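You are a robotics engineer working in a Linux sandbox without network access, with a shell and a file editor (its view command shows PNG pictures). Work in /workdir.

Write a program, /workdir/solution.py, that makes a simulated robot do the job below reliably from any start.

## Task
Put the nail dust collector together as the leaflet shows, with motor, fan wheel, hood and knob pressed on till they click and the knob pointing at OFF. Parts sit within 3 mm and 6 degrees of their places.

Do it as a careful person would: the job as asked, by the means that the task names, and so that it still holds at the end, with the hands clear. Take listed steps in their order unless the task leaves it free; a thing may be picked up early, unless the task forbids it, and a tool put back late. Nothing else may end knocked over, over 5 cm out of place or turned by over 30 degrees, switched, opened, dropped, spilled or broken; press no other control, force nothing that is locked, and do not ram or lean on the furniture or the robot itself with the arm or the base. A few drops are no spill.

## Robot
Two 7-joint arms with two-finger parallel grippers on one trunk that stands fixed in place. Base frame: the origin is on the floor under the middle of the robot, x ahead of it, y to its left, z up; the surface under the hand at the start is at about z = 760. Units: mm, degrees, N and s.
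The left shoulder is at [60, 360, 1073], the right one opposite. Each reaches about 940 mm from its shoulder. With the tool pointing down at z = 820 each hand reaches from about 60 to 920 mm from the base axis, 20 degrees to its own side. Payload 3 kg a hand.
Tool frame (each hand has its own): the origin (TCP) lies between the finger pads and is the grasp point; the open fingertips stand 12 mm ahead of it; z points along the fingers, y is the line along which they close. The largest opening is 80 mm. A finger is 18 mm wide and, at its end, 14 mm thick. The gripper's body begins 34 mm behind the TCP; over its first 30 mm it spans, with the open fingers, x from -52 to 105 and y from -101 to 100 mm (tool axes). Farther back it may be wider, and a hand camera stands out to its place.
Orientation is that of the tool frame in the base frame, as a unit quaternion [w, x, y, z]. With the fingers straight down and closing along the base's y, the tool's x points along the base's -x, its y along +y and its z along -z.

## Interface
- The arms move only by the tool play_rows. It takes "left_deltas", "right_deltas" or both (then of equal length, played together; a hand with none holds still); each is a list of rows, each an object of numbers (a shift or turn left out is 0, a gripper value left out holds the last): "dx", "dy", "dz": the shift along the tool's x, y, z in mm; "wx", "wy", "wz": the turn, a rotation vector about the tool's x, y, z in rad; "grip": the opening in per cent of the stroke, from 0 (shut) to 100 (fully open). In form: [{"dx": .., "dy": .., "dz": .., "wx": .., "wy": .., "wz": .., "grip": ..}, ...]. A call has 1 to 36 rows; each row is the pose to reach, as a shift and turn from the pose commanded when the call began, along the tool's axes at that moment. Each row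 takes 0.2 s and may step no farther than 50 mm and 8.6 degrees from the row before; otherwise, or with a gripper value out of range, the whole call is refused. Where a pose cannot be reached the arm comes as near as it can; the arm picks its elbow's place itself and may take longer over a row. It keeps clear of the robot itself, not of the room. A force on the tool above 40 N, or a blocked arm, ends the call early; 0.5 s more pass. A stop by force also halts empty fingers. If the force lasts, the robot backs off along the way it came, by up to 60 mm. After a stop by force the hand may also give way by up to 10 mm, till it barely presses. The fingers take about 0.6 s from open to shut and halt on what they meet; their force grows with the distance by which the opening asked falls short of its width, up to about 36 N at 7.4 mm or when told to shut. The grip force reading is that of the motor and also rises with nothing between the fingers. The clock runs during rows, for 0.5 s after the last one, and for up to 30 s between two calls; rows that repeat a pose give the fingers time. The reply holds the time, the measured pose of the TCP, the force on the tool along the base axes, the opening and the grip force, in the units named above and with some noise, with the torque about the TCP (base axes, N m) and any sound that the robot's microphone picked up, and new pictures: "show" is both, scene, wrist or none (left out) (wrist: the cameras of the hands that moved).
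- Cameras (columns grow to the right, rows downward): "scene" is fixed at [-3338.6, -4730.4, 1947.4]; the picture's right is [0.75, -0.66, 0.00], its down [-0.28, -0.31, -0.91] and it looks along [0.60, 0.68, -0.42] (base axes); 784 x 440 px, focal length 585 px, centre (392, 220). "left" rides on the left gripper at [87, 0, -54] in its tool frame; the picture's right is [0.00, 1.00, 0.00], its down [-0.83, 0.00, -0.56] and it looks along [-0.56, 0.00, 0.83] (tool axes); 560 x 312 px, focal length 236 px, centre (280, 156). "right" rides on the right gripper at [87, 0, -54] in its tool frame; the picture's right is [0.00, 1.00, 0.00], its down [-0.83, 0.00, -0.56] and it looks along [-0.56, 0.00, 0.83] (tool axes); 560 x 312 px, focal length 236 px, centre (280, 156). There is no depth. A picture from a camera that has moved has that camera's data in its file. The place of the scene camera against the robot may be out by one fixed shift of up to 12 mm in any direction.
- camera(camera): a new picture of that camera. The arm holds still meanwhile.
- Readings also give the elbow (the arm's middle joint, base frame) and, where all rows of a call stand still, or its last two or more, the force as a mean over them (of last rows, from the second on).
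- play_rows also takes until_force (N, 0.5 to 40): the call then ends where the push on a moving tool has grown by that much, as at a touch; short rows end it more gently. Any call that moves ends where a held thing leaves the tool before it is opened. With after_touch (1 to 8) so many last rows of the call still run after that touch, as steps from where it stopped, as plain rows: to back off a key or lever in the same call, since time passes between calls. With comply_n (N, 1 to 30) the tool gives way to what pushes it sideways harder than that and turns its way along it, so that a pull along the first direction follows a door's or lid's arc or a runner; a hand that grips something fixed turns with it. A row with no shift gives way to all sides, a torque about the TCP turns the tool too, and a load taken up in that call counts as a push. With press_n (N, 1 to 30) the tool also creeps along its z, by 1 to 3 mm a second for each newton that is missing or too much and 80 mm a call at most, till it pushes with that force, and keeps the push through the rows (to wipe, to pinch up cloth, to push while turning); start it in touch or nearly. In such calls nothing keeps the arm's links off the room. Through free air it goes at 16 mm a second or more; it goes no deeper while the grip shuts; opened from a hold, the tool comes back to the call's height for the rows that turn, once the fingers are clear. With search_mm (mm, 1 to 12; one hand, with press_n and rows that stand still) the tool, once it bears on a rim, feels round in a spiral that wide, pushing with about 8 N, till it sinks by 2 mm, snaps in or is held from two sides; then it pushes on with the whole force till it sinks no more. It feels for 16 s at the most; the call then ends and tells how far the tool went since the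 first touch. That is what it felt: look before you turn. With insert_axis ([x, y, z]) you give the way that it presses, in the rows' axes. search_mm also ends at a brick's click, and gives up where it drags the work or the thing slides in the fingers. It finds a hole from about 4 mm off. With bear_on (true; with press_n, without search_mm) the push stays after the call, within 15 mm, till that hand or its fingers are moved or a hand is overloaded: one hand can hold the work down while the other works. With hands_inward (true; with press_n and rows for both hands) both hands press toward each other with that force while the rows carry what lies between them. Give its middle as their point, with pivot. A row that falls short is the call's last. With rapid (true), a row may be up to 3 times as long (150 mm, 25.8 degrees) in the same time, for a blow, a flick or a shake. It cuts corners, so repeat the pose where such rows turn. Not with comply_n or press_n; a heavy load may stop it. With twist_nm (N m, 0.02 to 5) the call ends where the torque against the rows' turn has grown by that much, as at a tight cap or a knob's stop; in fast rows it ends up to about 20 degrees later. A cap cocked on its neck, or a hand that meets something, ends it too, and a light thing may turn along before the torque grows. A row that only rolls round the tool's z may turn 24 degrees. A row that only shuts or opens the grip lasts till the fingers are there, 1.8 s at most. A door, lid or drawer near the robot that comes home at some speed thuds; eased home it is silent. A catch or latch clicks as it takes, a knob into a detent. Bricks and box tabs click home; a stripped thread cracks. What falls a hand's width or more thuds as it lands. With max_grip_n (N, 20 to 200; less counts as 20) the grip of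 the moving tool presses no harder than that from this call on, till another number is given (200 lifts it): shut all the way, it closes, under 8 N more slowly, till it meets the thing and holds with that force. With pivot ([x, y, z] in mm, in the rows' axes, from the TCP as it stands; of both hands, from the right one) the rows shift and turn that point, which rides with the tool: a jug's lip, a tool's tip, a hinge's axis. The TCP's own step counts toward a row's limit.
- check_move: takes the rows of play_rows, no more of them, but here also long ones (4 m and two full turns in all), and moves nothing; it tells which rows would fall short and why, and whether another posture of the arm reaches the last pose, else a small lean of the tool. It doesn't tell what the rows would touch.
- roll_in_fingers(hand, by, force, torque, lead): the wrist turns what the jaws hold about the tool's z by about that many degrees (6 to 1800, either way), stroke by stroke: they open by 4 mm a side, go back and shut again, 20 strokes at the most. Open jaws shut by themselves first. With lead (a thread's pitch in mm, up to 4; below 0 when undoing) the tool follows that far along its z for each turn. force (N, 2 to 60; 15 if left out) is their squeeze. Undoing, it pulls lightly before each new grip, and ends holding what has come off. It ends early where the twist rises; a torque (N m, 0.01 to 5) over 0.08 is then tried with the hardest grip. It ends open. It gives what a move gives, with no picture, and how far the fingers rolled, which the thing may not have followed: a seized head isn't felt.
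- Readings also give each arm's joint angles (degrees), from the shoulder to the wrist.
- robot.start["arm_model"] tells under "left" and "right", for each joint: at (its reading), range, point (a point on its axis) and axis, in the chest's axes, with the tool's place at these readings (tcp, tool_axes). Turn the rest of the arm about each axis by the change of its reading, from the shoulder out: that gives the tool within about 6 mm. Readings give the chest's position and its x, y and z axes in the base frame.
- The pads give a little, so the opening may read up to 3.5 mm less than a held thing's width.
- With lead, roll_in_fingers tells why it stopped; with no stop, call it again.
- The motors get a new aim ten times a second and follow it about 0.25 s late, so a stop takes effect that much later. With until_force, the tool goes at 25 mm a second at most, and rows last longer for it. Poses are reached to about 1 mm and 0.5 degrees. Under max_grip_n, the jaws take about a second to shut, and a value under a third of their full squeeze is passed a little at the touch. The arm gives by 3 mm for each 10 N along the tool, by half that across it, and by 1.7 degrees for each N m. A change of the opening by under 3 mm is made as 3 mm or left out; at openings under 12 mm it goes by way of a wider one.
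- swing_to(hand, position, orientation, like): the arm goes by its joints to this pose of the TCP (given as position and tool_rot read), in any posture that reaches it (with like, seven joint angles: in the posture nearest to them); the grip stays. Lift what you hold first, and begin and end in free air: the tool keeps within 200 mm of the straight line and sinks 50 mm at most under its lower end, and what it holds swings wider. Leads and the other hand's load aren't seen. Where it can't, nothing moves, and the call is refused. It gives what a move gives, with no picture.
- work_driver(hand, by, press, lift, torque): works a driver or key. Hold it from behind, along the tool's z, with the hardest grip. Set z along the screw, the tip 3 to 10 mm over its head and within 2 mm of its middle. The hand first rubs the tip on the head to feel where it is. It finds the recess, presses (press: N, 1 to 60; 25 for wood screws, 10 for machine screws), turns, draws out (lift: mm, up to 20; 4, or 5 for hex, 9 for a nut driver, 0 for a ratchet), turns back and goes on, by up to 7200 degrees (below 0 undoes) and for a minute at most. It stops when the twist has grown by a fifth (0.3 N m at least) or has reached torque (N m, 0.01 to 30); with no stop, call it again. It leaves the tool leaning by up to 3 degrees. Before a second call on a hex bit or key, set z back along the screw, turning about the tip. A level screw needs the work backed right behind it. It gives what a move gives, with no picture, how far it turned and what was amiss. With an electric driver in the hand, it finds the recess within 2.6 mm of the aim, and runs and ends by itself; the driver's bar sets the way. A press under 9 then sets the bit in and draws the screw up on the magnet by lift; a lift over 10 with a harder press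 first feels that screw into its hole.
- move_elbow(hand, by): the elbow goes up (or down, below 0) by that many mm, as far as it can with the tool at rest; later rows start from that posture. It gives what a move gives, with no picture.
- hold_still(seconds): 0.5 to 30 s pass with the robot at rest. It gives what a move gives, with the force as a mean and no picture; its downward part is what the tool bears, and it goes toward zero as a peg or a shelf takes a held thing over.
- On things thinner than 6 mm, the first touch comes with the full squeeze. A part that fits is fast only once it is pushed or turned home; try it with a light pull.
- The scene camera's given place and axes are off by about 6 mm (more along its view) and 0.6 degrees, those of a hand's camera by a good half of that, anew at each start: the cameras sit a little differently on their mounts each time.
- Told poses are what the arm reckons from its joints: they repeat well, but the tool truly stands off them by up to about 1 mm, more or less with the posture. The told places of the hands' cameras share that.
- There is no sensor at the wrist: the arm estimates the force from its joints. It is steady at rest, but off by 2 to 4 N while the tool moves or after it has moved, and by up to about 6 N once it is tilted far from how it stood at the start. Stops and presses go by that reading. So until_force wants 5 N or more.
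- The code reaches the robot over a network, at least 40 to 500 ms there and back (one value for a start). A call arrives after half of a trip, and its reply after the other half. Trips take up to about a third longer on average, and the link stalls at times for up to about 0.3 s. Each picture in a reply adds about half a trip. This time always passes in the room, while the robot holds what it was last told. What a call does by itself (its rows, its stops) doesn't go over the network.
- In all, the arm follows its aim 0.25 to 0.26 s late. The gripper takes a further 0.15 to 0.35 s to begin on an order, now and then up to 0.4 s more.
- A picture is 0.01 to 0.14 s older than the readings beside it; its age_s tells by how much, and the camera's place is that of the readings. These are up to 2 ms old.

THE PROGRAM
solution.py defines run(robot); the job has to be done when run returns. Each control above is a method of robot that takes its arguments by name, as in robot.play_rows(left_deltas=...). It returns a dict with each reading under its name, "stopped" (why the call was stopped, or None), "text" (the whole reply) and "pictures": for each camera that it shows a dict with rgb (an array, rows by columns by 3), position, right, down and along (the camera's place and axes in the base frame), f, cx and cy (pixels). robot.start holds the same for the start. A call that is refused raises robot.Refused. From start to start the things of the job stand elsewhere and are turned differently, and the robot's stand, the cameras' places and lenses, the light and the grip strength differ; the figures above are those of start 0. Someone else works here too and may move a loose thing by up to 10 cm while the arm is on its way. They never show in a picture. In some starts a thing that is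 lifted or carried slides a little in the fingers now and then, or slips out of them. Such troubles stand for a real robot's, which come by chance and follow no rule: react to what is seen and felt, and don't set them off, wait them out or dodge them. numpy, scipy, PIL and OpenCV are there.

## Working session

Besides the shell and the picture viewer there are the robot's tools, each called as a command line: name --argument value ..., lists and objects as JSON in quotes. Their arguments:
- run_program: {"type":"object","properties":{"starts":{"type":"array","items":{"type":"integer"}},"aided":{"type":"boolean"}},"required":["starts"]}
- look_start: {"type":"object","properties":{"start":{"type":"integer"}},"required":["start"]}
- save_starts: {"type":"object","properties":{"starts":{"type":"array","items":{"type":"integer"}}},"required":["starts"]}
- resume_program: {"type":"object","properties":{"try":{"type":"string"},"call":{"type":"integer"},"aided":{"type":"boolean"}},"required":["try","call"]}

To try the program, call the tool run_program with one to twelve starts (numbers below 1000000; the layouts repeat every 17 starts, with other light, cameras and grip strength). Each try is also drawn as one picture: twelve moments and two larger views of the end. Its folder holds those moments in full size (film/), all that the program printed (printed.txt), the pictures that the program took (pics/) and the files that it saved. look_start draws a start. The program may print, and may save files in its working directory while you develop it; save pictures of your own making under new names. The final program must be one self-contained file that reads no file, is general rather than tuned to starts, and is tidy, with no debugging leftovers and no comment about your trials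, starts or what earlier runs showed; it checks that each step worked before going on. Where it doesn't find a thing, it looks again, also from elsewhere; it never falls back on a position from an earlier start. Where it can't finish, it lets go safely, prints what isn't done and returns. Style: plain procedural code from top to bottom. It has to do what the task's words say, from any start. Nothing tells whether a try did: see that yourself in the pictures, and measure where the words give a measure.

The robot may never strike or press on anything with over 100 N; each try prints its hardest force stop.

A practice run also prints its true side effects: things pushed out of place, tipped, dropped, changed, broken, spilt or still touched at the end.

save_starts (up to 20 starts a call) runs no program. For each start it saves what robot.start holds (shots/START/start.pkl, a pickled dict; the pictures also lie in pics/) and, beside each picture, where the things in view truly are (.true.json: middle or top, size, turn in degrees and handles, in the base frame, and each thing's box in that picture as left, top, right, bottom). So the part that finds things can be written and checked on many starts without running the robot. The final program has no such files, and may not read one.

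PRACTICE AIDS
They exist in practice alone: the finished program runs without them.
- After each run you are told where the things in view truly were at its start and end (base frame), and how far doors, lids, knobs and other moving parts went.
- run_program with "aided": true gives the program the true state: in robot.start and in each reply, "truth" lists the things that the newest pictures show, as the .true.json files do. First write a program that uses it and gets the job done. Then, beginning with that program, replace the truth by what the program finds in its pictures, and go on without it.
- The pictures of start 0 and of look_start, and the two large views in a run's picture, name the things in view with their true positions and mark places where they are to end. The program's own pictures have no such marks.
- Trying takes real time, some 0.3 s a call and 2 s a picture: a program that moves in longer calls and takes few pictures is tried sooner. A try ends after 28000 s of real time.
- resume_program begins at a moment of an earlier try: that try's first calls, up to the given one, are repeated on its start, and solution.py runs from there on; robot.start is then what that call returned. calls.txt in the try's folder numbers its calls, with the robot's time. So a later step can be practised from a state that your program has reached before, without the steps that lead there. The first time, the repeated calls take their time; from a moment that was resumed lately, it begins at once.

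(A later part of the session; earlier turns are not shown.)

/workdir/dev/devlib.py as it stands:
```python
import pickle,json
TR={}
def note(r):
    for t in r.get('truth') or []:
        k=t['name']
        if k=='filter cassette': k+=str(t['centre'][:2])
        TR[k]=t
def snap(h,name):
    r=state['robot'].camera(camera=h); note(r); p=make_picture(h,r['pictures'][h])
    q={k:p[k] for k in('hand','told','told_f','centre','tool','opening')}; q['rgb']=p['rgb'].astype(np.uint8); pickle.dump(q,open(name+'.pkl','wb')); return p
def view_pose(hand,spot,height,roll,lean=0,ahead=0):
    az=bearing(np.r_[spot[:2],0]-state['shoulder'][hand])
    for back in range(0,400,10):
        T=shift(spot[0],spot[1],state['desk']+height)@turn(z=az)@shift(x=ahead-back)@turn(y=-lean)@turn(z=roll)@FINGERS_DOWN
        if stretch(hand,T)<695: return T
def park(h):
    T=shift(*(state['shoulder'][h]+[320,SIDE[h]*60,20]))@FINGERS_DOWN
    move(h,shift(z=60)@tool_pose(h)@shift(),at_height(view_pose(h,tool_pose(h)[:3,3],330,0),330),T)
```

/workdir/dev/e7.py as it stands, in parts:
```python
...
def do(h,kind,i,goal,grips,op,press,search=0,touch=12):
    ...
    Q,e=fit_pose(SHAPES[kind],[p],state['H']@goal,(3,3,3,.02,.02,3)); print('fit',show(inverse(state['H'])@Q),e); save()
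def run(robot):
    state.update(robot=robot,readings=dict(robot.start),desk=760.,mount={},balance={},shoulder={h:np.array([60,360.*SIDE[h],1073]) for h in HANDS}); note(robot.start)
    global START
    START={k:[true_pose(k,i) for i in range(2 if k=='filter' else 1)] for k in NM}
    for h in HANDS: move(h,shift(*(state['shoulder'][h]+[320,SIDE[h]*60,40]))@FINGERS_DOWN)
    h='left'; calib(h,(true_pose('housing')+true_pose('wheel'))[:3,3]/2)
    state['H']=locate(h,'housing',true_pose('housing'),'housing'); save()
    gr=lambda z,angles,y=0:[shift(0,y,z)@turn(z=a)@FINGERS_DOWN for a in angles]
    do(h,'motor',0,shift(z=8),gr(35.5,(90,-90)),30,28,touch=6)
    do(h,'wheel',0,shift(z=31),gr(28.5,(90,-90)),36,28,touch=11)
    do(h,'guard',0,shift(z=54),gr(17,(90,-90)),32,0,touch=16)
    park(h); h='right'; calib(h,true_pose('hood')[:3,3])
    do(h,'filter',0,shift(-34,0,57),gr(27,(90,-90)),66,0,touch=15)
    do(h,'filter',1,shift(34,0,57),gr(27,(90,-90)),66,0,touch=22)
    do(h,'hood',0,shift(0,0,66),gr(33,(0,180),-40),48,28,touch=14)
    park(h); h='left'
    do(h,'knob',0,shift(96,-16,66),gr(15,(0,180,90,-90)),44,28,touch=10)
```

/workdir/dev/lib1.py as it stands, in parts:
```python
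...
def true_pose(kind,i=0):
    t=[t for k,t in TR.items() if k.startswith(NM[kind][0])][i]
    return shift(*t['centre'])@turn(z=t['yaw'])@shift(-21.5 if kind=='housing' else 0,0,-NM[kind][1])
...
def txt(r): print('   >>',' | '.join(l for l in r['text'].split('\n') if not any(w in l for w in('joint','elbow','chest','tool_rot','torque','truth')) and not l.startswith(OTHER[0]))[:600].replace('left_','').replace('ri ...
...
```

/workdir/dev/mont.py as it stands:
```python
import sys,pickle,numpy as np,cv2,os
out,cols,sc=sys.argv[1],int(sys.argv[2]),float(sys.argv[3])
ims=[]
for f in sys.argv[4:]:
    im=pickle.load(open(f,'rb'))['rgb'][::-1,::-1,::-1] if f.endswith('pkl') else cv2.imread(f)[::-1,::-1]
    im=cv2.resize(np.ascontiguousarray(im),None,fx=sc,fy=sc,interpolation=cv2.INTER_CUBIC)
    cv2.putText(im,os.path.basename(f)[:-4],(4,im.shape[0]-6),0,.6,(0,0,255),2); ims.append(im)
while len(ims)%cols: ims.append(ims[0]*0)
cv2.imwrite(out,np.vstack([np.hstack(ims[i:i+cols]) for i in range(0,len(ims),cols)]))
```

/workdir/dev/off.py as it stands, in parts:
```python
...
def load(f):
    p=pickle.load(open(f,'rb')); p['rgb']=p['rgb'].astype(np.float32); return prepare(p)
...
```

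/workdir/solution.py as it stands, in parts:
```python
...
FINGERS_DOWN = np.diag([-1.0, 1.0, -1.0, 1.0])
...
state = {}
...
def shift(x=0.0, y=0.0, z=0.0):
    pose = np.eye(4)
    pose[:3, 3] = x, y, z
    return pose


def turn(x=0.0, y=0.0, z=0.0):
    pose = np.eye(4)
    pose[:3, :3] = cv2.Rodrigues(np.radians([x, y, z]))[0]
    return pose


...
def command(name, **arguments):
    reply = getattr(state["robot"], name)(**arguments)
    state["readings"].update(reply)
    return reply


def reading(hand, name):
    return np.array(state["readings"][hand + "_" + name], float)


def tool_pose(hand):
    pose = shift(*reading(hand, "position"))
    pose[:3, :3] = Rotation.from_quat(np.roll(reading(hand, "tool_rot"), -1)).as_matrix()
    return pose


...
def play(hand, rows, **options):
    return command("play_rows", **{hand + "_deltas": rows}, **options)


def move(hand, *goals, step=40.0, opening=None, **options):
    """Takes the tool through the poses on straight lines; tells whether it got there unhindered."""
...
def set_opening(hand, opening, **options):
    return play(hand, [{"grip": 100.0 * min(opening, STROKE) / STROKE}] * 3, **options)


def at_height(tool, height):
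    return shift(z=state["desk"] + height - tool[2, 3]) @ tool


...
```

View /workdir/out/a.png

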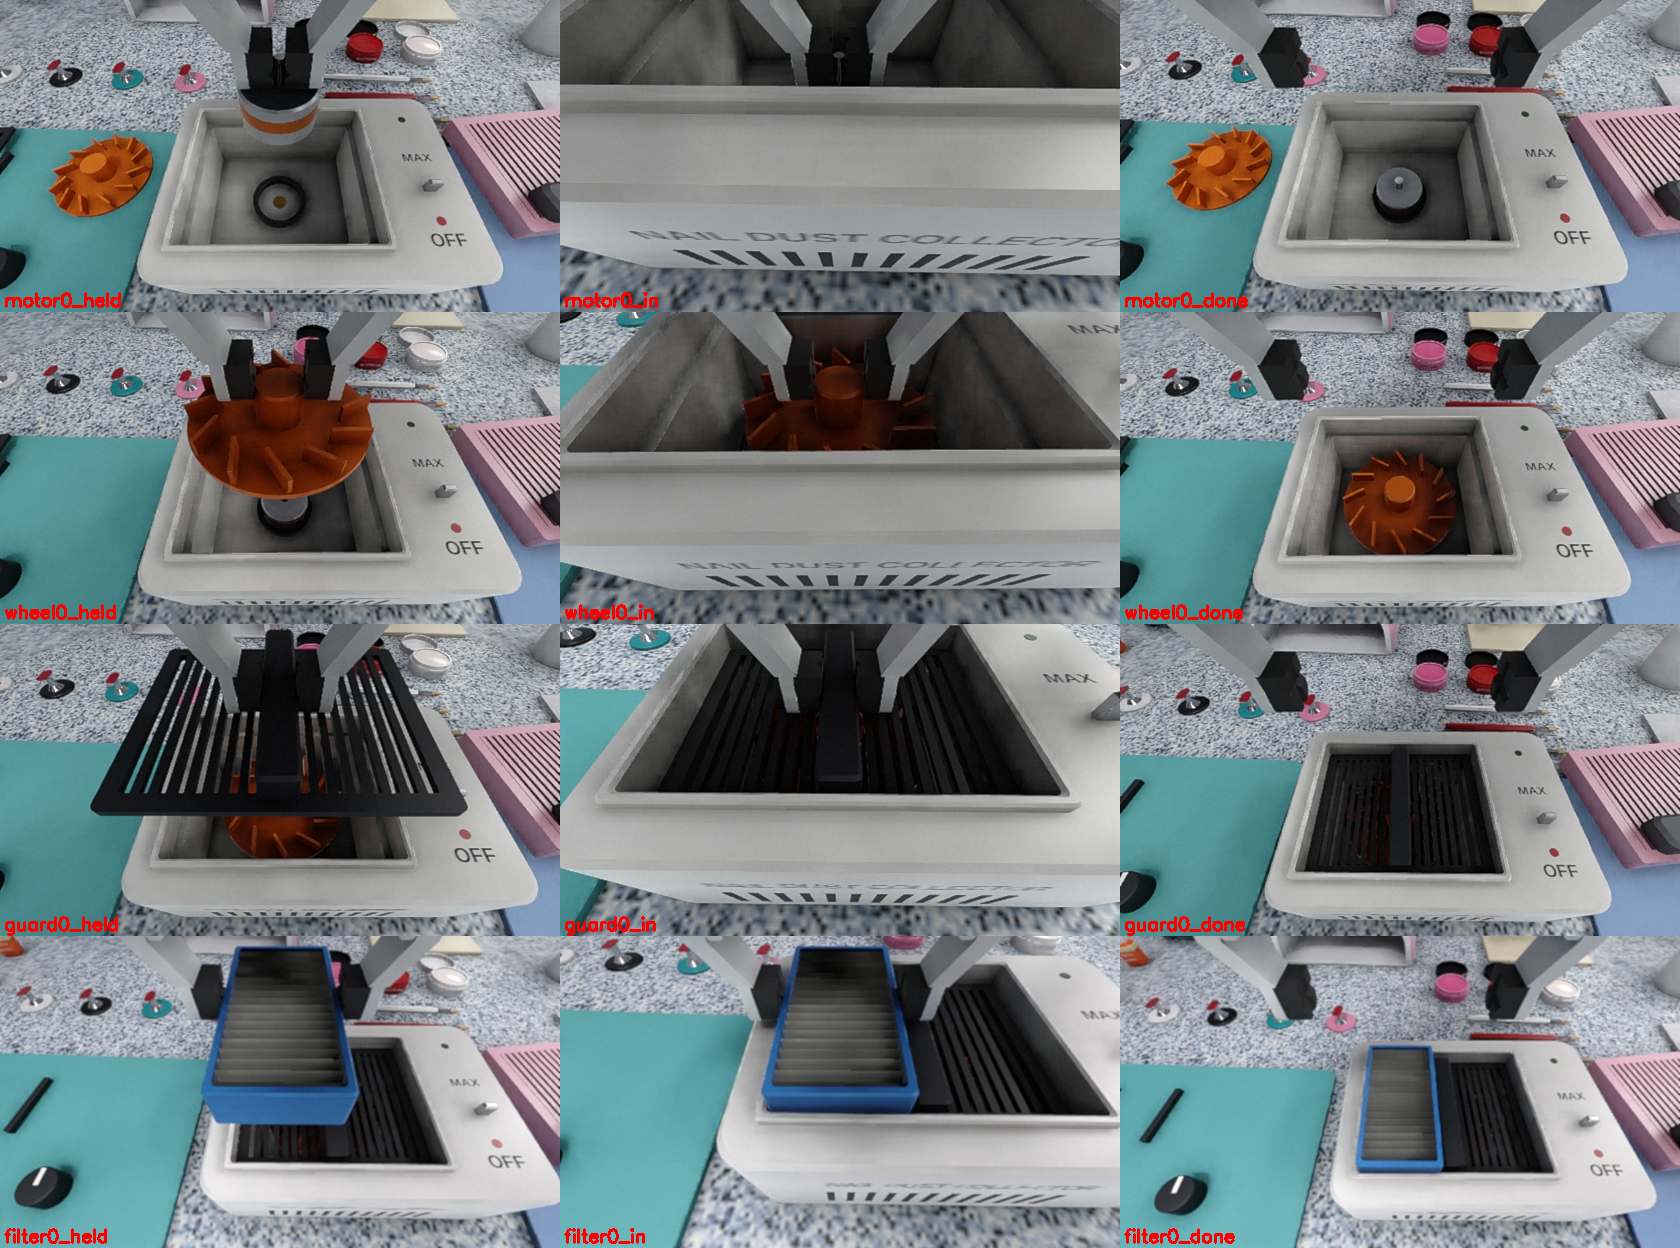

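View /workdir/out/b.png

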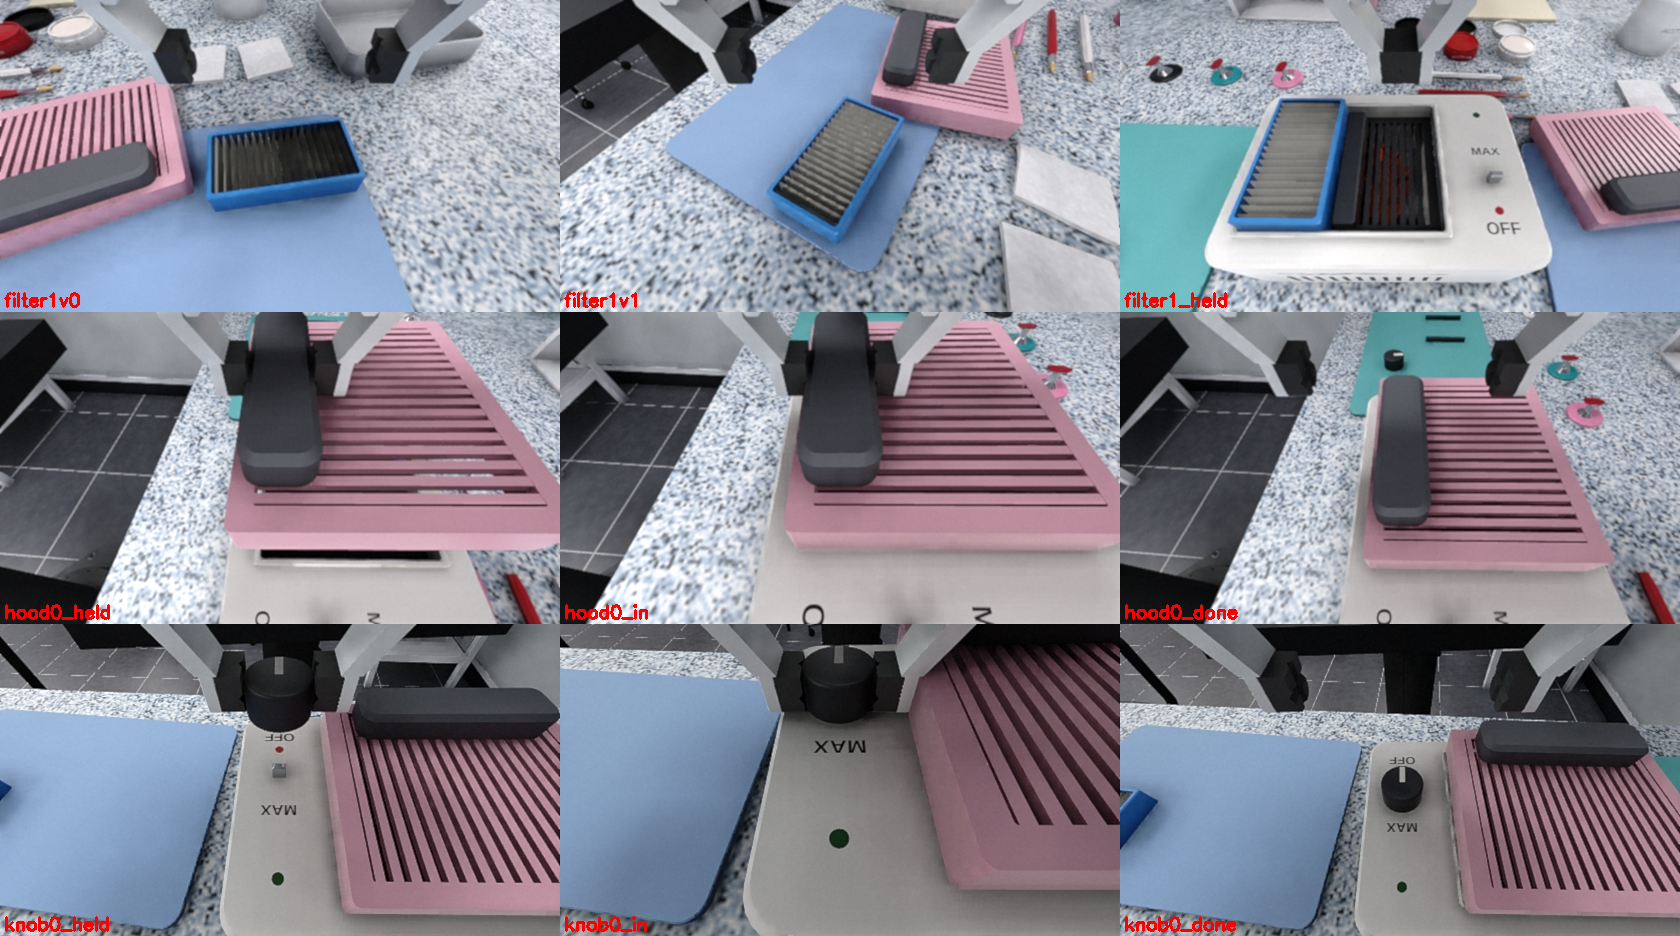

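```bash
cd /workdir && awk '{printf "%s:%s%s ", $1,$2,substr($4,1,1)}' runs/012_start6/calls.txt | cut -c900-2100; grep -o "^=====.*\|clock: [0-9.]*" runs/012_start6/printed.txt | tr '\n' ' '
```

```text
3c 98:184.8p 99:186.1p 100:187.6p 101:189.3p 102:190.8p 103:193.9p 104:194.1c 105:195.3p 106:195.5c 107:196.7p 108:200.2p 109:200.4c 110:202.2p 111:203.5p 112:205.2p 113:205.4c 114:209.4p 115:209.6c 116:215.1p 117:215.3c 118:217.3p 119:218.6p 120:220.3p 121:222.4p 122:223.9p 123:227.3p 124:227.5c 125:228.7p 126:228.9c 127:230.2p 128:234.7p 129:234.8c 130:236.7p 131:238.0p 132:240.2p 133:240.4c 134:242.6p 135:242.8c 136:247.6p 137:247.8c 138:249.8p 139:251.1p 140:252.6p 141:254.3p 142:255.8p 143:258.1p 144:258.3c 145:259.5p 146:259.7c 147:260.9p 148:264.2p 149:267.3p 150:267.5c 151:270.8p 152:272.1p 153:273.8p 154:274.0c 155:279.8p 156:282.7p 157:282.9c 158:287.7p 159:287.9c 160:292.5p 161:293.8p 162:295.6p 163:297.2p 164:298.8p 165:305.1p 166:305.3c 167:306.5p 168:306.7c 169:307.9p 170:310.0p 171:312.8p 172:313.0c 173:315.0p 174:316.4p 175:318.1p 176:318.3c 
===== motor0 clock: 55.3 clock: 65.0 clock: 68.0 clock: 70.7 ===== wheel0 clock: 89.1 clock: 98.9 clock: 102.0 clock: 104.8 ===== guard0 clock: 125.5 clock: 137.0 clock: 138.8 ===== filter0 clock: 189.3 clock: 200.2 clock: 202.2 ===== filter1 clock: 222.4 clock: 234.7 clock: 236.7 ===== hood0 clock: 254.3 clock: 264.2 clock: 267.3 clock: 270.8 ===== knob0 clock: 297.2 clock: 310.0 clock: 312.8 clock: 315.0 
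```

```bash
cd /workdir && python3 - <<'E'
import pickle,base64
s=open('dev/e7.py').read()
open('dev/lib2.py','w').write(s[:s.index('def run(robot)')])
st=pickle.load(open('runs/012_start6/state.pk','rb'))
open('dev/st12.py','w').write("import base64\nSAVED=pickle.loads(base64.b64decode(%r))\n"%base64.b64encode(pickle.dumps(st)))
E
cat > dev/e8.py <<'E'
def run(robot):
    state.update(SAVED); state.update(robot=robot,readings=dict(robot.start)); TR.update(SAVED['TR']); command('hold_still',seconds=.5)
    state['H']=shift(669,36.1,763.7)@turn(z=-93.1)
    global START
    START={'filter':[0,shift(634,-351,769)@turn(z=-9)],'hood':[shift(689,-215,769.5)@turn(z=-86)],'knob':[shift(626,249,769.5)@turn(z=90)]}
    gr=lambda z,angles,y=0:[shift(0,y,z)@turn(z=a)@FINGERS_DOWN for a in angles]
    h='right'
    move(h,view_pose(h,START['filter'][1][:3,3],100,0)); snap(h,'x');move(h,view_pose(h,START['filter'][1][:3,3],60,0)); snap(h,'y')
    print([t for k,t in TR.items() if 'filter' in k])
    do(h,'filter',1,shift(34,0,57),gr(27,(90,-90)),76,0,touch=22)
    do(h,'hood',0,shift(0,0,66),gr(33,(0,180),-40),48,0,touch=14)
    T=state['H']@gr(110,(90,))[0]
    move(h,at_height(T,150),opening=0); move(h,T)
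    txt(play(h,[{'dz':1.5*i} for i in range(1,14)],until_force=6))
    for i in range(6):
        txt(play(h,[{'dz':.9},{'dz':1.8},{'dz':1.8}]))
    move(h,at_height(T,160)); set_opening(h,80); snap(h,'hood_pressed'); print(TR['grille hood'])
    park(h); h='left'
    do(h,'knob',0,shift(96,-16,66),gr(16,(0,180)),44,0,touch=10)
E
cat src/*.py dev/devlib.py dev/lib1.py dev/lib2.py dev/st12.py dev/e8.py > solution.py
cat > dev/pr.sh <<'E'
sed 's/the commanded pose now lies.*//; s/the force on the tool changed by as much as was asked/UF/; s/wrist_force/F/; s/position/p/; s/finger_force/ff/' $1/printed.txt | cut -c1-${2:-260}
E
```

```text
(no output)
```

resume_program --try "012_start6" --call 112 --aided true

```text
start 6: the program ran to its end; ended at 338 s after 78 calls; force stops 0; side effects: none; picture: runs/013_start6/film.png
truly, at the start (base frame, mm): dust collector housing middle [668.0, 15.0, 801.0], turned -93.0 degrees; fan guard middle [714.0, 369.0, 784.0], turned 92.0 degrees; filter cassette middle [534.0, -345.0, 780.0], turned -96.0 degrees; filter cassette middle [634.0, -351.0, 780.0], turned -9.0 degrees; fan motor middle [626.0, 191.0, 786.0], turned 13.0 degrees; fan wheel middle [708.0, 201.0, 780.0], turned -95.0 degrees; grille hood middle [689.0, -215.0, 787.0], turned -86.0 degrees; speed knob middle [626.0, 249.0, 778.0], turned 90.0 degrees; teal parts board middle [675.0, 282.0, 770.0], turned -95.0 degrees; blue parts board middle [606.0, -257.0, 766.0], turned -99.0 degrees; practice nail middle [847.0, 144.0, 774.0], turned -99.0 degrees; practice nail middle [857.0, 229.0, 774.0], turned -93.0 degrees; gel brush middle [768.0, -93.0, 768.0], turned -99.0 degrees; cotton pad middle [779.0, -379.0, 767.0],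 its own corners [[746.0, -352.0, 766.0], [751.0, -402.0, 766.0], [812.0, -405.0, 766.0], [807.0, -355.0, 766.0]], 100% lying open; gel brush middle [802.0, -97.0, 768.0], turned -96.0 degrees; cotton pad middle [787.0, -310.0, 767.0], its own corners [[759.0, -279.0, 766.0], [755.0, -328.0, 766.0], [814.0, -342.0, 766.0], [819.0, -292.0, 766.0]], 100% lying open
truly, at the end (base frame, mm): dust collector housing middle [668.0, 15.0, 801.0], turned -93.0 degrees; fan guard middle [669.0, 36.0, 825.0], turned 87.0 degrees; filter cassette middle [614.0, -351.0, 780.0], turned -9.0 degrees; fan wheel middle [669.0, 36.0, 804.0], turned -35.0 degrees; grille hood middle [669.0, 36.0, 848.0], turned -93.0 degrees; speed knob middle [647.0, -59.0, 839.0], turned -93.0 degrees; gel brush middle [768.0, -93.0, 768.0], turned -99.0 degrees; gel brush middle [802.0, -97.0, 768.0], turned -96.0 degrees; gel brush middle [835.0, -101.0, 768.0], turned -97.0 degrees; blue parts board middle [606.0, -257.0, 766.0], turned -99.0 degrees; red polish pot middle [899.0, -99.0, 772.0], turned -97.0 degrees; pink gel pot middle [908.0, -19.0, 772.0], turned -97.0 degrees; top coat pot middle [889.0, -178.0, 772.0], turned -97.0 degrees; practice nail middle [847.0, 144.0, 774.0], turned -99.0 degrees; cotton pad middle [787.0, -310.0, 767.0], its own corners [[759.0, -279.0, 766.0], [755.0, -328.0, 766.0], [814.0, -342.0, 766.0], [819.0, -292.0, 766.0]], 100% lying open; top coat pot lid middle [947.0, -189.0, 767.0], turned -97.0 degrees
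truly, parts that move: acetone pump slides from 0 (shut) to 8 (open) mm: -0 at the start, -0 to -0 on the way, -0 at the end
5  0.5 67.3 -0.   0.   0.2] [0.9]
   >> clock: 280.4 | position: [669.4, 36.5, 862.4] | wrist_force: [2.7, -0.3, -0.6] | width: 0.0 | finger_force: 26.9 | stopped in row 11 (right hand): the force on the tool changed by as much as was asked; the commanded pose now lies on the row's line, as far along as the tool got
   >> clock: 281.7 | position: [669.2, 36.5, 862.3] | wrist_force: [2.3, -1.0, 2.3] | width: 0.0 | finger_force: 27.2
   >> clock: 282.9 | position: [669.3, 36.6, 862.3] | wrist_force: [2.9, -0.3, 5.3] | width: 0.0 | finger_force: 26.8
   >> clock: 284.2 | position: [669.5, 36.7, 862.2] | wrist_force: [0.1, -2.3, 7.5] | width: 0.0 | finger_force: 26.9
   >> clock: 285.5 | position: [669.5, 36.6, 862.2] | wrist_force: [1.2, -1.5, 10.3] | width: 0.0 | finger_force: 27.0
   >> clock: 286.8 | position: [669.5, 36.7, 862.1] | wrist_force: [-0.1, -2.6, 13.6] | width: 0.0 | finger_force: 27.2
   >> clock: 288.1 | position: [669.6, 36.7, 862.1] | wrist_force: [-1.6, -3.7, 17.1] | width: 0.0 | finger_force: 27.3
{'name': 'grille hood', 'centre': [669.0, 36.0, 848.0], 'size': [136.0, 116.0, 35.0], 'yaw': -93.0, 'tilt': 0, 'foot_top_z': [831.0, 866.0]}
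===== knob0
knob [626.4 248.4 769.7  -0.    0.   89.5] [626.  249.  769.5  -0.    0.   90. ] [1. 1.]
   >> clock: 318.3 | position: [626.9, 248.1, 785.8] | wrist_force: [1.5, -1.3, 0.8] | mean force: [1.56, -1.37, 0.61] | width: 26.9 | finger_force: 34.4
held [-0.3  0.5 16.1 -0.1 -0.1  0.2] [-0.1  0.2 16.1 -0.1 -0.1  0.2] [1.] H [668.7  36.  763.8   0.    0.  -93.1] [0.7]
moved [0.5]
held [-0.1  0.2 16.1 -0.1 -0.1  0.2] [-0.6  0.2 15.9 -0.1 -0.5 -0.5] [1.] H [669.3  36.5 763.8  -0.    0.  -93.2] [0.5]
   part at [ 96.  -16.4  80.8  -0.3   0.1   0.2]
   >> clock: 332.2 | position: [647.8, -58.9, 847.1] | wrist_force: [0.4, -1.6, 1.5] | width: 26.7 | finger_force: 35.1 | stopped in row 11 (left hand): the force on the tool changed by as much as was asked; the commanded pose now lies on the row's line, as far along as the tool got
   part at [ 97.  -16.   67.4  -0.1  -0.    0.2]
moved [0.3]
held [-0.6  0.2 15.9 -0.1 -0.5 -0.5] [-0.   0.1 15.9 -0.1 -0.5 -0.5] [0.6] H [670.4  36.6 763.7   0.    0.  -94. ] [0.3]
   part at [ 96.7 -15.7  67.5  -0.1   0.    1. ]
   >> clock: 334.4 | position: [647.8, -58.8, 847.1] | wrist_force: [0.3, -1.4, 1.2] | mean force: [0.31, -1.46, 1.36] | width: 36.8 | finger_force: 0.1
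true [array([ 96.5, -17.1,  67.8,  -0. ,   0. ,  -0. ])]
fit [ 97.1 -16.   66.8  -0.    0.    0.3] [1.]
```

```bash
cd /workdir && sh dev/pr.sh runs/013_start6 420 | head -28;  python3 dev/mont.py out/a.png 3 1 runs/013_start6/{x,y,filter1v0,filter1v1,filter1_held,hood_pressed,knob0_held,knob0_in,knob0_done}.pkl
```

```text
[{'name': 'filter cassette', 'centre': [534.0, -345.0, 780.0], 'size': [52.0, 100.0, 22.0], 'yaw': -96.0, 'tilt': 0, 'foot_top_z': [769.0, 791.0]}, {'name': 'filter cassette', 'centre': [634.0, -351.0, 780.0], 'size': [52.0, 100.0, 22.0], 'yaw': -9.0, 'tilt': 0, 'foot_top_z': [769.0, 791.0]}, {'name': 'filter cassette', 'centre': [670.0, 69.0, 890.0], 'size': [52.0, 100.0, 22.0], 'yaw': -93.0, 'tilt': 0, 'foot_top_z'
===== filter1
filter [ 634.2 -351.1  769.2    0.     0.    -9.6] [ 634. -351.  769.   -0.    0.   -9.] [0.8 0.8]
   >> clock: 225.1 | p: [636.7, -350.8, 803.7] | F: [2.2, -1.2, 12.8] | mean force: [1.42, -1.15, 12.86] | width: 0.0 | ff: 27.2
held [ 0.7  2.6 34.5 -0.2  0.  89.9] [ 0.3  2.7 34.5 -0.2 -0.1 89.9] [0.1] H [668.9  36.1 763.9  -0.   -0.  -93.3] [0.9]
held [ 0.3  2.7 34.5 -0.2 -0.1 89.9] [ 0.9  2.7 34.5 -0.2 -0.2 89.9] [0.] H [669.1  35.8 763.9  -0.   -0.  -93.3] [0.8]
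   part at [34.1 -0.  83.  -0.1 -0.2  0.3]
   >> clock: 237.4 | p: [668.2, -0.6, 853.2] | F: [1.8, -0.2, -0.4] | width: 0.0 | ff: 27.3
   part at [33.9  0.1 54.8 -0.1 -0.2  0.3]
held [ 0.9  2.7 34.5 -0.2 -0.2 89.9] [ 0.9  3.3 34.4 -0.2 -0.3 89.9] [0.3] H [669.1  36.1 763.8  -0.   -0.  -93.3] [0.6]
   part at [33.6  0.2 55.   0.1 -0.2  0.3]
   >> clock: 239.4 | p: [668.1, -0.7, 853.2] | F: [1.9, -0.4, -0.6] | mean force: [1.92, -0.36, -0.5] | width: 6.1 | ff: 0.0
true [array([-34.5,  -0.9,  57. ,  -0. ,   0. ,  -0. ])]
fit [33.1  1.5 60.1  0.  -0.   0.1] [0.4]
===== hood0
hood [ 689.3 -215.3  769.7    0.    -0.   -86.5] [ 689.  -215.   769.5   -0.     0.   -86. ] [0.8 0.9]
   >> clock: 257.4 | p: [649.2, -218.1, 802.6] | F: [0.5, -0.1, 1.3] | mean force: [0.57, 0.02, 1.41] | width: 27.3 | ff: 34.7
held [ -0.6 -40.2  32.9  -0.1  -0.1 179.7] [ -0.1 -40.   32.8  -0.1  -0.1 179.7] [0.7] H [668.5  36.2 763.8  -0.   -0.  -92.5] [0.6]
held [ -0.1 -40.   32.8  -0.1  -0.1 179.7] [ -0.6 -39.9  32.8  -0.1  -0.1 179.7] [0.8] H [668.7  36.1 763.8  -0.   -0.  -92.9] [0.7]
   part at [-0.1  0.  84.6  0.  -0.3  0.1]
   >> clock: 267.4 | p: [629.2, 37.6, 864.0] | F: [2.1, -0.7, 0.6] | width: 27.3 | ff: 34.8 | stopped in row 13 (right hand): UF; 
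   part at [ 0.2  0.5 67.5  0.1 -0.2  0.1]
moved [0.4]
held [ -0.6 -39.9  32.8  -0.1  -0.1 179.7] [ -0.5 -40.   32.8  -0.1  -0.1 179.7] [0.9] H [669.1  36.5 763.8  -0.    0.  -93.1] [0.6]
   part at [ 0.7  0.2 67.5  0.1 -0.2  0.3]
   >> clock: 269.4 | p: [629.2, 37.6, 864.0] | F: [2.3, -0.8, 0.2] | mean force: [2.36, -0.76, 0.34] | width: 37.4 | ff: 0.1
true [array([ 0.5, -0.1, 67.5, -0. ,  0. , -0. ])]
fit [ 0.5  0.5 67.3 -0.   0.   0.2] [0.9]
```

View /workdir/out/a.png

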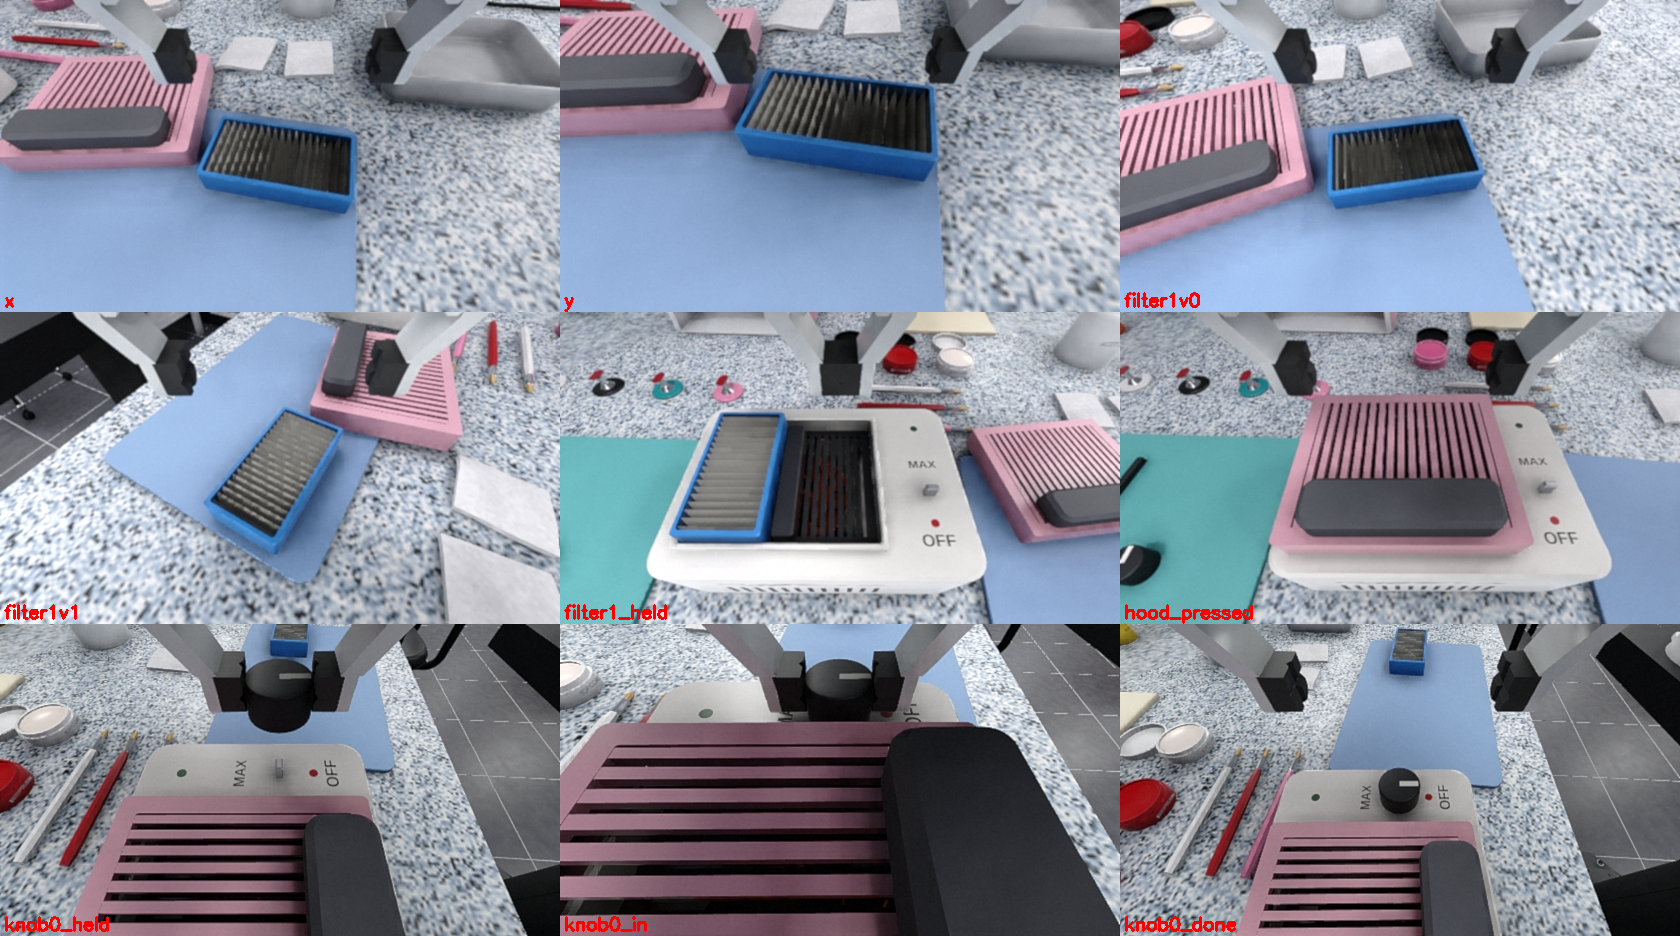

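```bash
cd /workdir && cat > dev/e8.py <<'E'
def pick(h,T,opening):
    move(h,at_height(T,100),opening=opening); move(h,shift(z=15)@T); move(h,T,step=5); txt(set_opening(h,0)); T=tool_pose(h)
    move(h,at_height(T,140)); return T
def run(robot):
    state.update(SAVED); state.update(robot=robot,readings=dict(robot.start)); TR.update(SAVED['TR']); command('hold_still',seconds=.5)
    state['H']=shift(669,36.1,763.7)@turn(z=-93.1)
    global START
    START={'filter':[0,shift(634,-351,769)@turn(z=-9)],'hood':[shift(689,-215,769.5)@turn(z=-86)],'knob':[shift(626,249,769.5)@turn(z=90)]}
    gr=lambda z,angles,y=0:[shift(0,y,z)@turn(z=a)@FINGERS_DOWN for a in angles]
    h='right'
    for z in(200,150,100,80,60,42):
        move(h,START['filter'][1]@gr(z,(90,))[0]); snap(h,f'x{z}'); print(z,[t['centre'] for k,t in TR.items() if 'filter' in k][-1])
    START['filter'][1]=true_pose('filter',-1)
    do(h,'filter',1,shift(34,0,57),gr(27,(90,-90)),76,0,touch=22)
    do(h,'hood',0,shift(0,0,66),gr(33,(0,180),-40),48,0,touch=14)
    T=state['H']@gr(110,(90,))[0]
    move(h,at_height(T,150),opening=0); move(h,T)
    txt(play(h,[{'dz':1.5*i} for i in range(1,14)],until_force=6))
    for i in range(8):
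        r=play(h,[{'dz':1},{'dz':2},{'dz':3},{'dz':3}]); txt(r)
        if reading(h,'wrist_force')[2]>32: break
    move(h,at_height(T,160)); set_opening(h,80); snap(h,'hood_pressed'); print(TR['grille hood'])
    park(h); h='left'
    do(h,'knob',0,shift(96,-16,66),gr(16,(0,180)),44,28,touch=10)
E
cat src/*.py dev/devlib.py dev/lib1.py dev/lib2.py dev/st12.py dev/e8.py > solution.py
```

```text
(no output)
```

resume_program --try "012_start6" --call 112 --aided true

```text
start 6: the program ran to its end; ended at 351 s after 88 calls; force stops 0; side effects: none; picture: runs/014_start6/film.png
truly, at the start (base frame, mm): dust collector housing middle [668.0, 15.0, 801.0], turned -93.0 degrees; fan guard middle [714.0, 369.0, 784.0], turned 92.0 degrees; filter cassette middle [534.0, -345.0, 780.0], turned -96.0 degrees; filter cassette middle [634.0, -351.0, 780.0], turned -9.0 degrees; fan motor middle [626.0, 191.0, 786.0], turned 13.0 degrees; fan wheel middle [708.0, 201.0, 780.0], turned -95.0 degrees; grille hood middle [689.0, -215.0, 787.0], turned -86.0 degrees; speed knob middle [626.0, 249.0, 778.0], turned 90.0 degrees; teal parts board middle [675.0, 282.0, 770.0], turned -95.0 degrees; blue parts board middle [606.0, -257.0, 766.0], turned -99.0 degrees; practice nail middle [847.0, 144.0, 774.0], turned -99.0 degrees; practice nail middle [857.0, 229.0, 774.0], turned -93.0 degrees; gel brush middle [768.0, -93.0, 768.0], turned -99.0 degrees; cotton pad middle [779.0, -379.0, 767.0], its own corners [[746.0, -352.0, 766.0], [751.0, -402.0, 766.0], [812.0, -405.0, 766.0], [807.0, -355.0, 766.0]], 100% lying open; gel brush middle [802.0, -97.0, 768.0], turned -96.0 degrees; cotton pad middle [787.0, -310.0, 767.0], its own corners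 [[759.0, -279.0, 766.0], [755.0, -328.0, 766.0], [814.0, -342.0, 766.0], [819.0, -292.0, 766.0]], 100% lying open
truly, at the end (base frame, mm): dust collector housing middle [668.0, 15.0, 801.0], turned -93.0 degrees; filter cassette middle [667.0, 3.0, 831.0], turned -94.0 degrees; grille hood middle [669.0, 36.0, 847.0], turned -93.0 degrees; speed knob middle [648.0, -59.0, 838.0], turned -94.0 degrees; gel brush middle [768.0, -93.0, 768.0], turned -99.0 degrees; gel brush middle [802.0, -97.0, 768.0], turned -96.0 degrees; gel brush middle [835.0, -101.0, 768.0], turned -97.0 degrees; blue parts board middle [606.0, -257.0, 766.0], turned -99.0 degrees; red polish pot middle [899.0, -99.0, 772.0], turned -97.0 degrees; pink gel pot middle [908.0, -19.0, 772.0], turned -97.0 degrees; top coat pot middle [889.0, -178.0, 772.0], turned -97.0 degrees; practice nail middle [847.0, 144.0, 774.0], turned -99.0 degrees; cotton pad middle [787.0, -310.0, 767.0], its own corners [[759.0, -279.0, 766.0], [755.0, -328.0, 766.0], [814.0, -342.0, 766.0], [819.0, -292.0, 766.0]], 100% lying open; top coat pot lid middle [947.0, -189.0, 767.0], turned -97.0 degrees; teal parts board middle [675.0, 282.0, 770.0], turned -95.0 degrees; cotton pad middle [779.0, -379.0, 767.0], its own corners [[746.0, -352.0, 766.0], [751.0, -402.0, 766.0], [812.0, -405.0, 766.0], [807.0, -355.0, 766.0]], 100% lying open
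.5, 862.1] | wrist_force: [0.3, -0.8, 5.0] | width: 0.0 | finger_force: 27.0
   >> clock: 290.8 | position: [669.8, 36.6, 862.0] | wrist_force: [-2.0, -2.4, 10.3] | width: 0.0 | finger_force: 27.2
   >> clock: 292.2 | position: [670.0, 36.6, 862.0] | wrist_force: [-3.9, -3.8, 15.5] | width: 0.0 | finger_force: 27.0
   >> clock: 293.8 | position: [669.9, 36.6, 861.8] | wrist_force: [-3.6, -3.3, 20.1] | width: 0.0 | finger_force: 27.6
   >> clock: 295.3 | position: [669.5, 36.2, 860.8] | wrist_force: [-7.9, -6.5, 24.3] | width: 0.0 | finger_force: 26.4 | heard: snap
   >> clock: 296.8 | position: [669.6, 36.1, 860.8] | wrist_force: [-10.0, -8.1, 29.6] | width: 0.0 | finger_force: 27.0
   >> clock: 298.2 | position: [669.6, 36.1, 860.8] | wrist_force: [-12.1, -9.7, 34.8] | width: 0.0 | finger_force: 27.3
{'name': 'grille hood', 'centre': [669.0, 37.0, 847.0], 'size': [136.0, 116.0, 35.0], 'yaw': -93.0, 'tilt': 0, 'foot_top_z': [829.0, 864.0]}
===== knob0
knob [626.4 248.5 769.5  -0.   -0.   89.8] [626.  249.  769.5  -0.    0.   90. ] [1. 1.]
   >> clock: 327.8 | position: [625.8, 248.3, 786.2] | wrist_force: [1.7, -0.9, 0.2] | mean force: [1.31, -1.13, 0.54] | width: 26.7 | finger_force: 34.5
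held [-0.2 -0.6 16.7 -0.1  0.2  0. ] [-0.2 -0.3 16.6 -0.1 -0.  -0.4] [1.] H [669.2  36.5 764.    0.    0.  -93.3] [0.7]
moved [0.4]
held [-0.2 -0.3 16.6 -0.1 -0.  -0.4] [ 0.3 -0.1 16.6 -0.1 -0.2 -0.8] [1.] H [669.6  36.7 763.9   0.    0.  -93.4] [0.4]
   part at [ 95.9 -16.1  80.1  -0.3  -0.1   0.1]
   >> clock: 341.6 | position: [648.1, -59.0, 847.5] | wrist_force: [2.3, -0.8, 0.7] | width: 26.7 | finger_force: 34.6 | stopped in row 11 (left hand): the force on the tool changed by as much as was asked; the commanded pose now lies on the row's line, as far along as the tool got
   part at [ 96.5 -15.9  67.1  -0.3  -0.1   0.1]
   >> clock: 344.7 | position: [647.7, -59.1, 846.3] | wrist_force: [-9.1, 8.2, 27.6] | mean force: [-8.04, 7.35, 24.69] | width: 26.7 | finger_force: 35.0 | heard: snap
   part at [ 96.8 -16.2  65.9   0.   -0.4   0.1]
moved [0.3]
held [ 0.3 -0.1 16.6 -0.1 -0.2 -0.8] [ 0.1 -0.1 16.6 -0.1 -0.  -0.6] [0.6] H [671.   37.2 763.9   0.    0.  -94.3] [0.3]
   part at [ 97.8 -16.1  65.9   0.   -0.3   0.8]
   >> clock: 347.5 | position: [647.6, -59.1, 846.3] | wrist_force: [2.2, -1.5, 0.7] | mean force: [2.0, -1.13, 0.87] | width: 36.8 | finger_force: 0.2
true [array([ 96.4, -16.1,  66.8,  -0. ,   0. ,  -1. ])]
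fit [ 97.6 -15.4  66.   -0.   -0.    0.1] [1.]
```

```bash
cd /workdir && sh dev/pr.sh runs/014_start6 220 | head -20;  python3 dev/mont.py out/a.png 3 1 runs/014_start6/{x100,x60,x42,filter1_held,filter1_in,filter1_done}.pkl
```

```text
200 [670.0, 71.0, 831.0]
150 [670.0, 71.0, 831.0]
100 [670.0, 71.0, 831.0]
80 [603.0, -350.0, 780.0]
60 [603.0, -350.0, 780.0]
42 [603.0, -350.0, 780.0]
===== filter1
filter [ 603.8 -350.5  769.6    0.     0.    -9.5] [ 603. -350.  769.   -0.    0.   -9.] [0.8 0.8]
   >> clock: 233.3 | p: [603.5, -350.7, 797.4] | F: [2.1, 0.8, -0.8] | mean force: [1.96, 0.72, -0.83] | width: 50.8 | ff: 35.0
held [-0.3 -0.1 27.8 -0.3  0.  89.8] [-1.1 -0.2 28.1 -0.3  0.2 89.8] [0.7] H [669.1  36.1 764.   -0.   -0.  -93.3] [0.9]
held [-1.1 -0.2 28.1 -0.3  0.2 89.8] [-0.9 -0.3 28.3 -0.3  0.  89.8] [0.6] H [669.2  35.7 764.   -0.   -0.  -93.3] [0.8]
   part at [34.3 -0.2 83.4 -0.2 -0.1 -0.2]
   >> clock: 245.6 | p: [667.1, 2.5, 848.2] | F: [0.7, -0.9, 2.6] | width: 50.8 | ff: 35.3
   part at [33.8  0.7 56.   0.  -0.1 -0.2]
moved [0.5]
held [-0.9 -0.3 28.3 -0.3  0.  89.8] [-0.1 -0.3 28.2 -0.3  0.4 89.9] [0.5] H [669.4  36.1 764.1  -0.    0.  -93.5] [0.5]
   part at [34.2 -0.1 55.9 -0.4 -0.1 -0. ]
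   >> clock: 247.7 | p: [666.2, 2.3, 846.7] | F: [1.8, -1.0, -0.2] | mean force: [1.44, -1.19, 1.04] | width: 56.7 | ff: 0.0
true [array([33.5, -0.4, 57. , -0. ,  0. , -1. ])]
fit [33.8  0.1 56.6  0.   0.  -0.3] [0.6]
```

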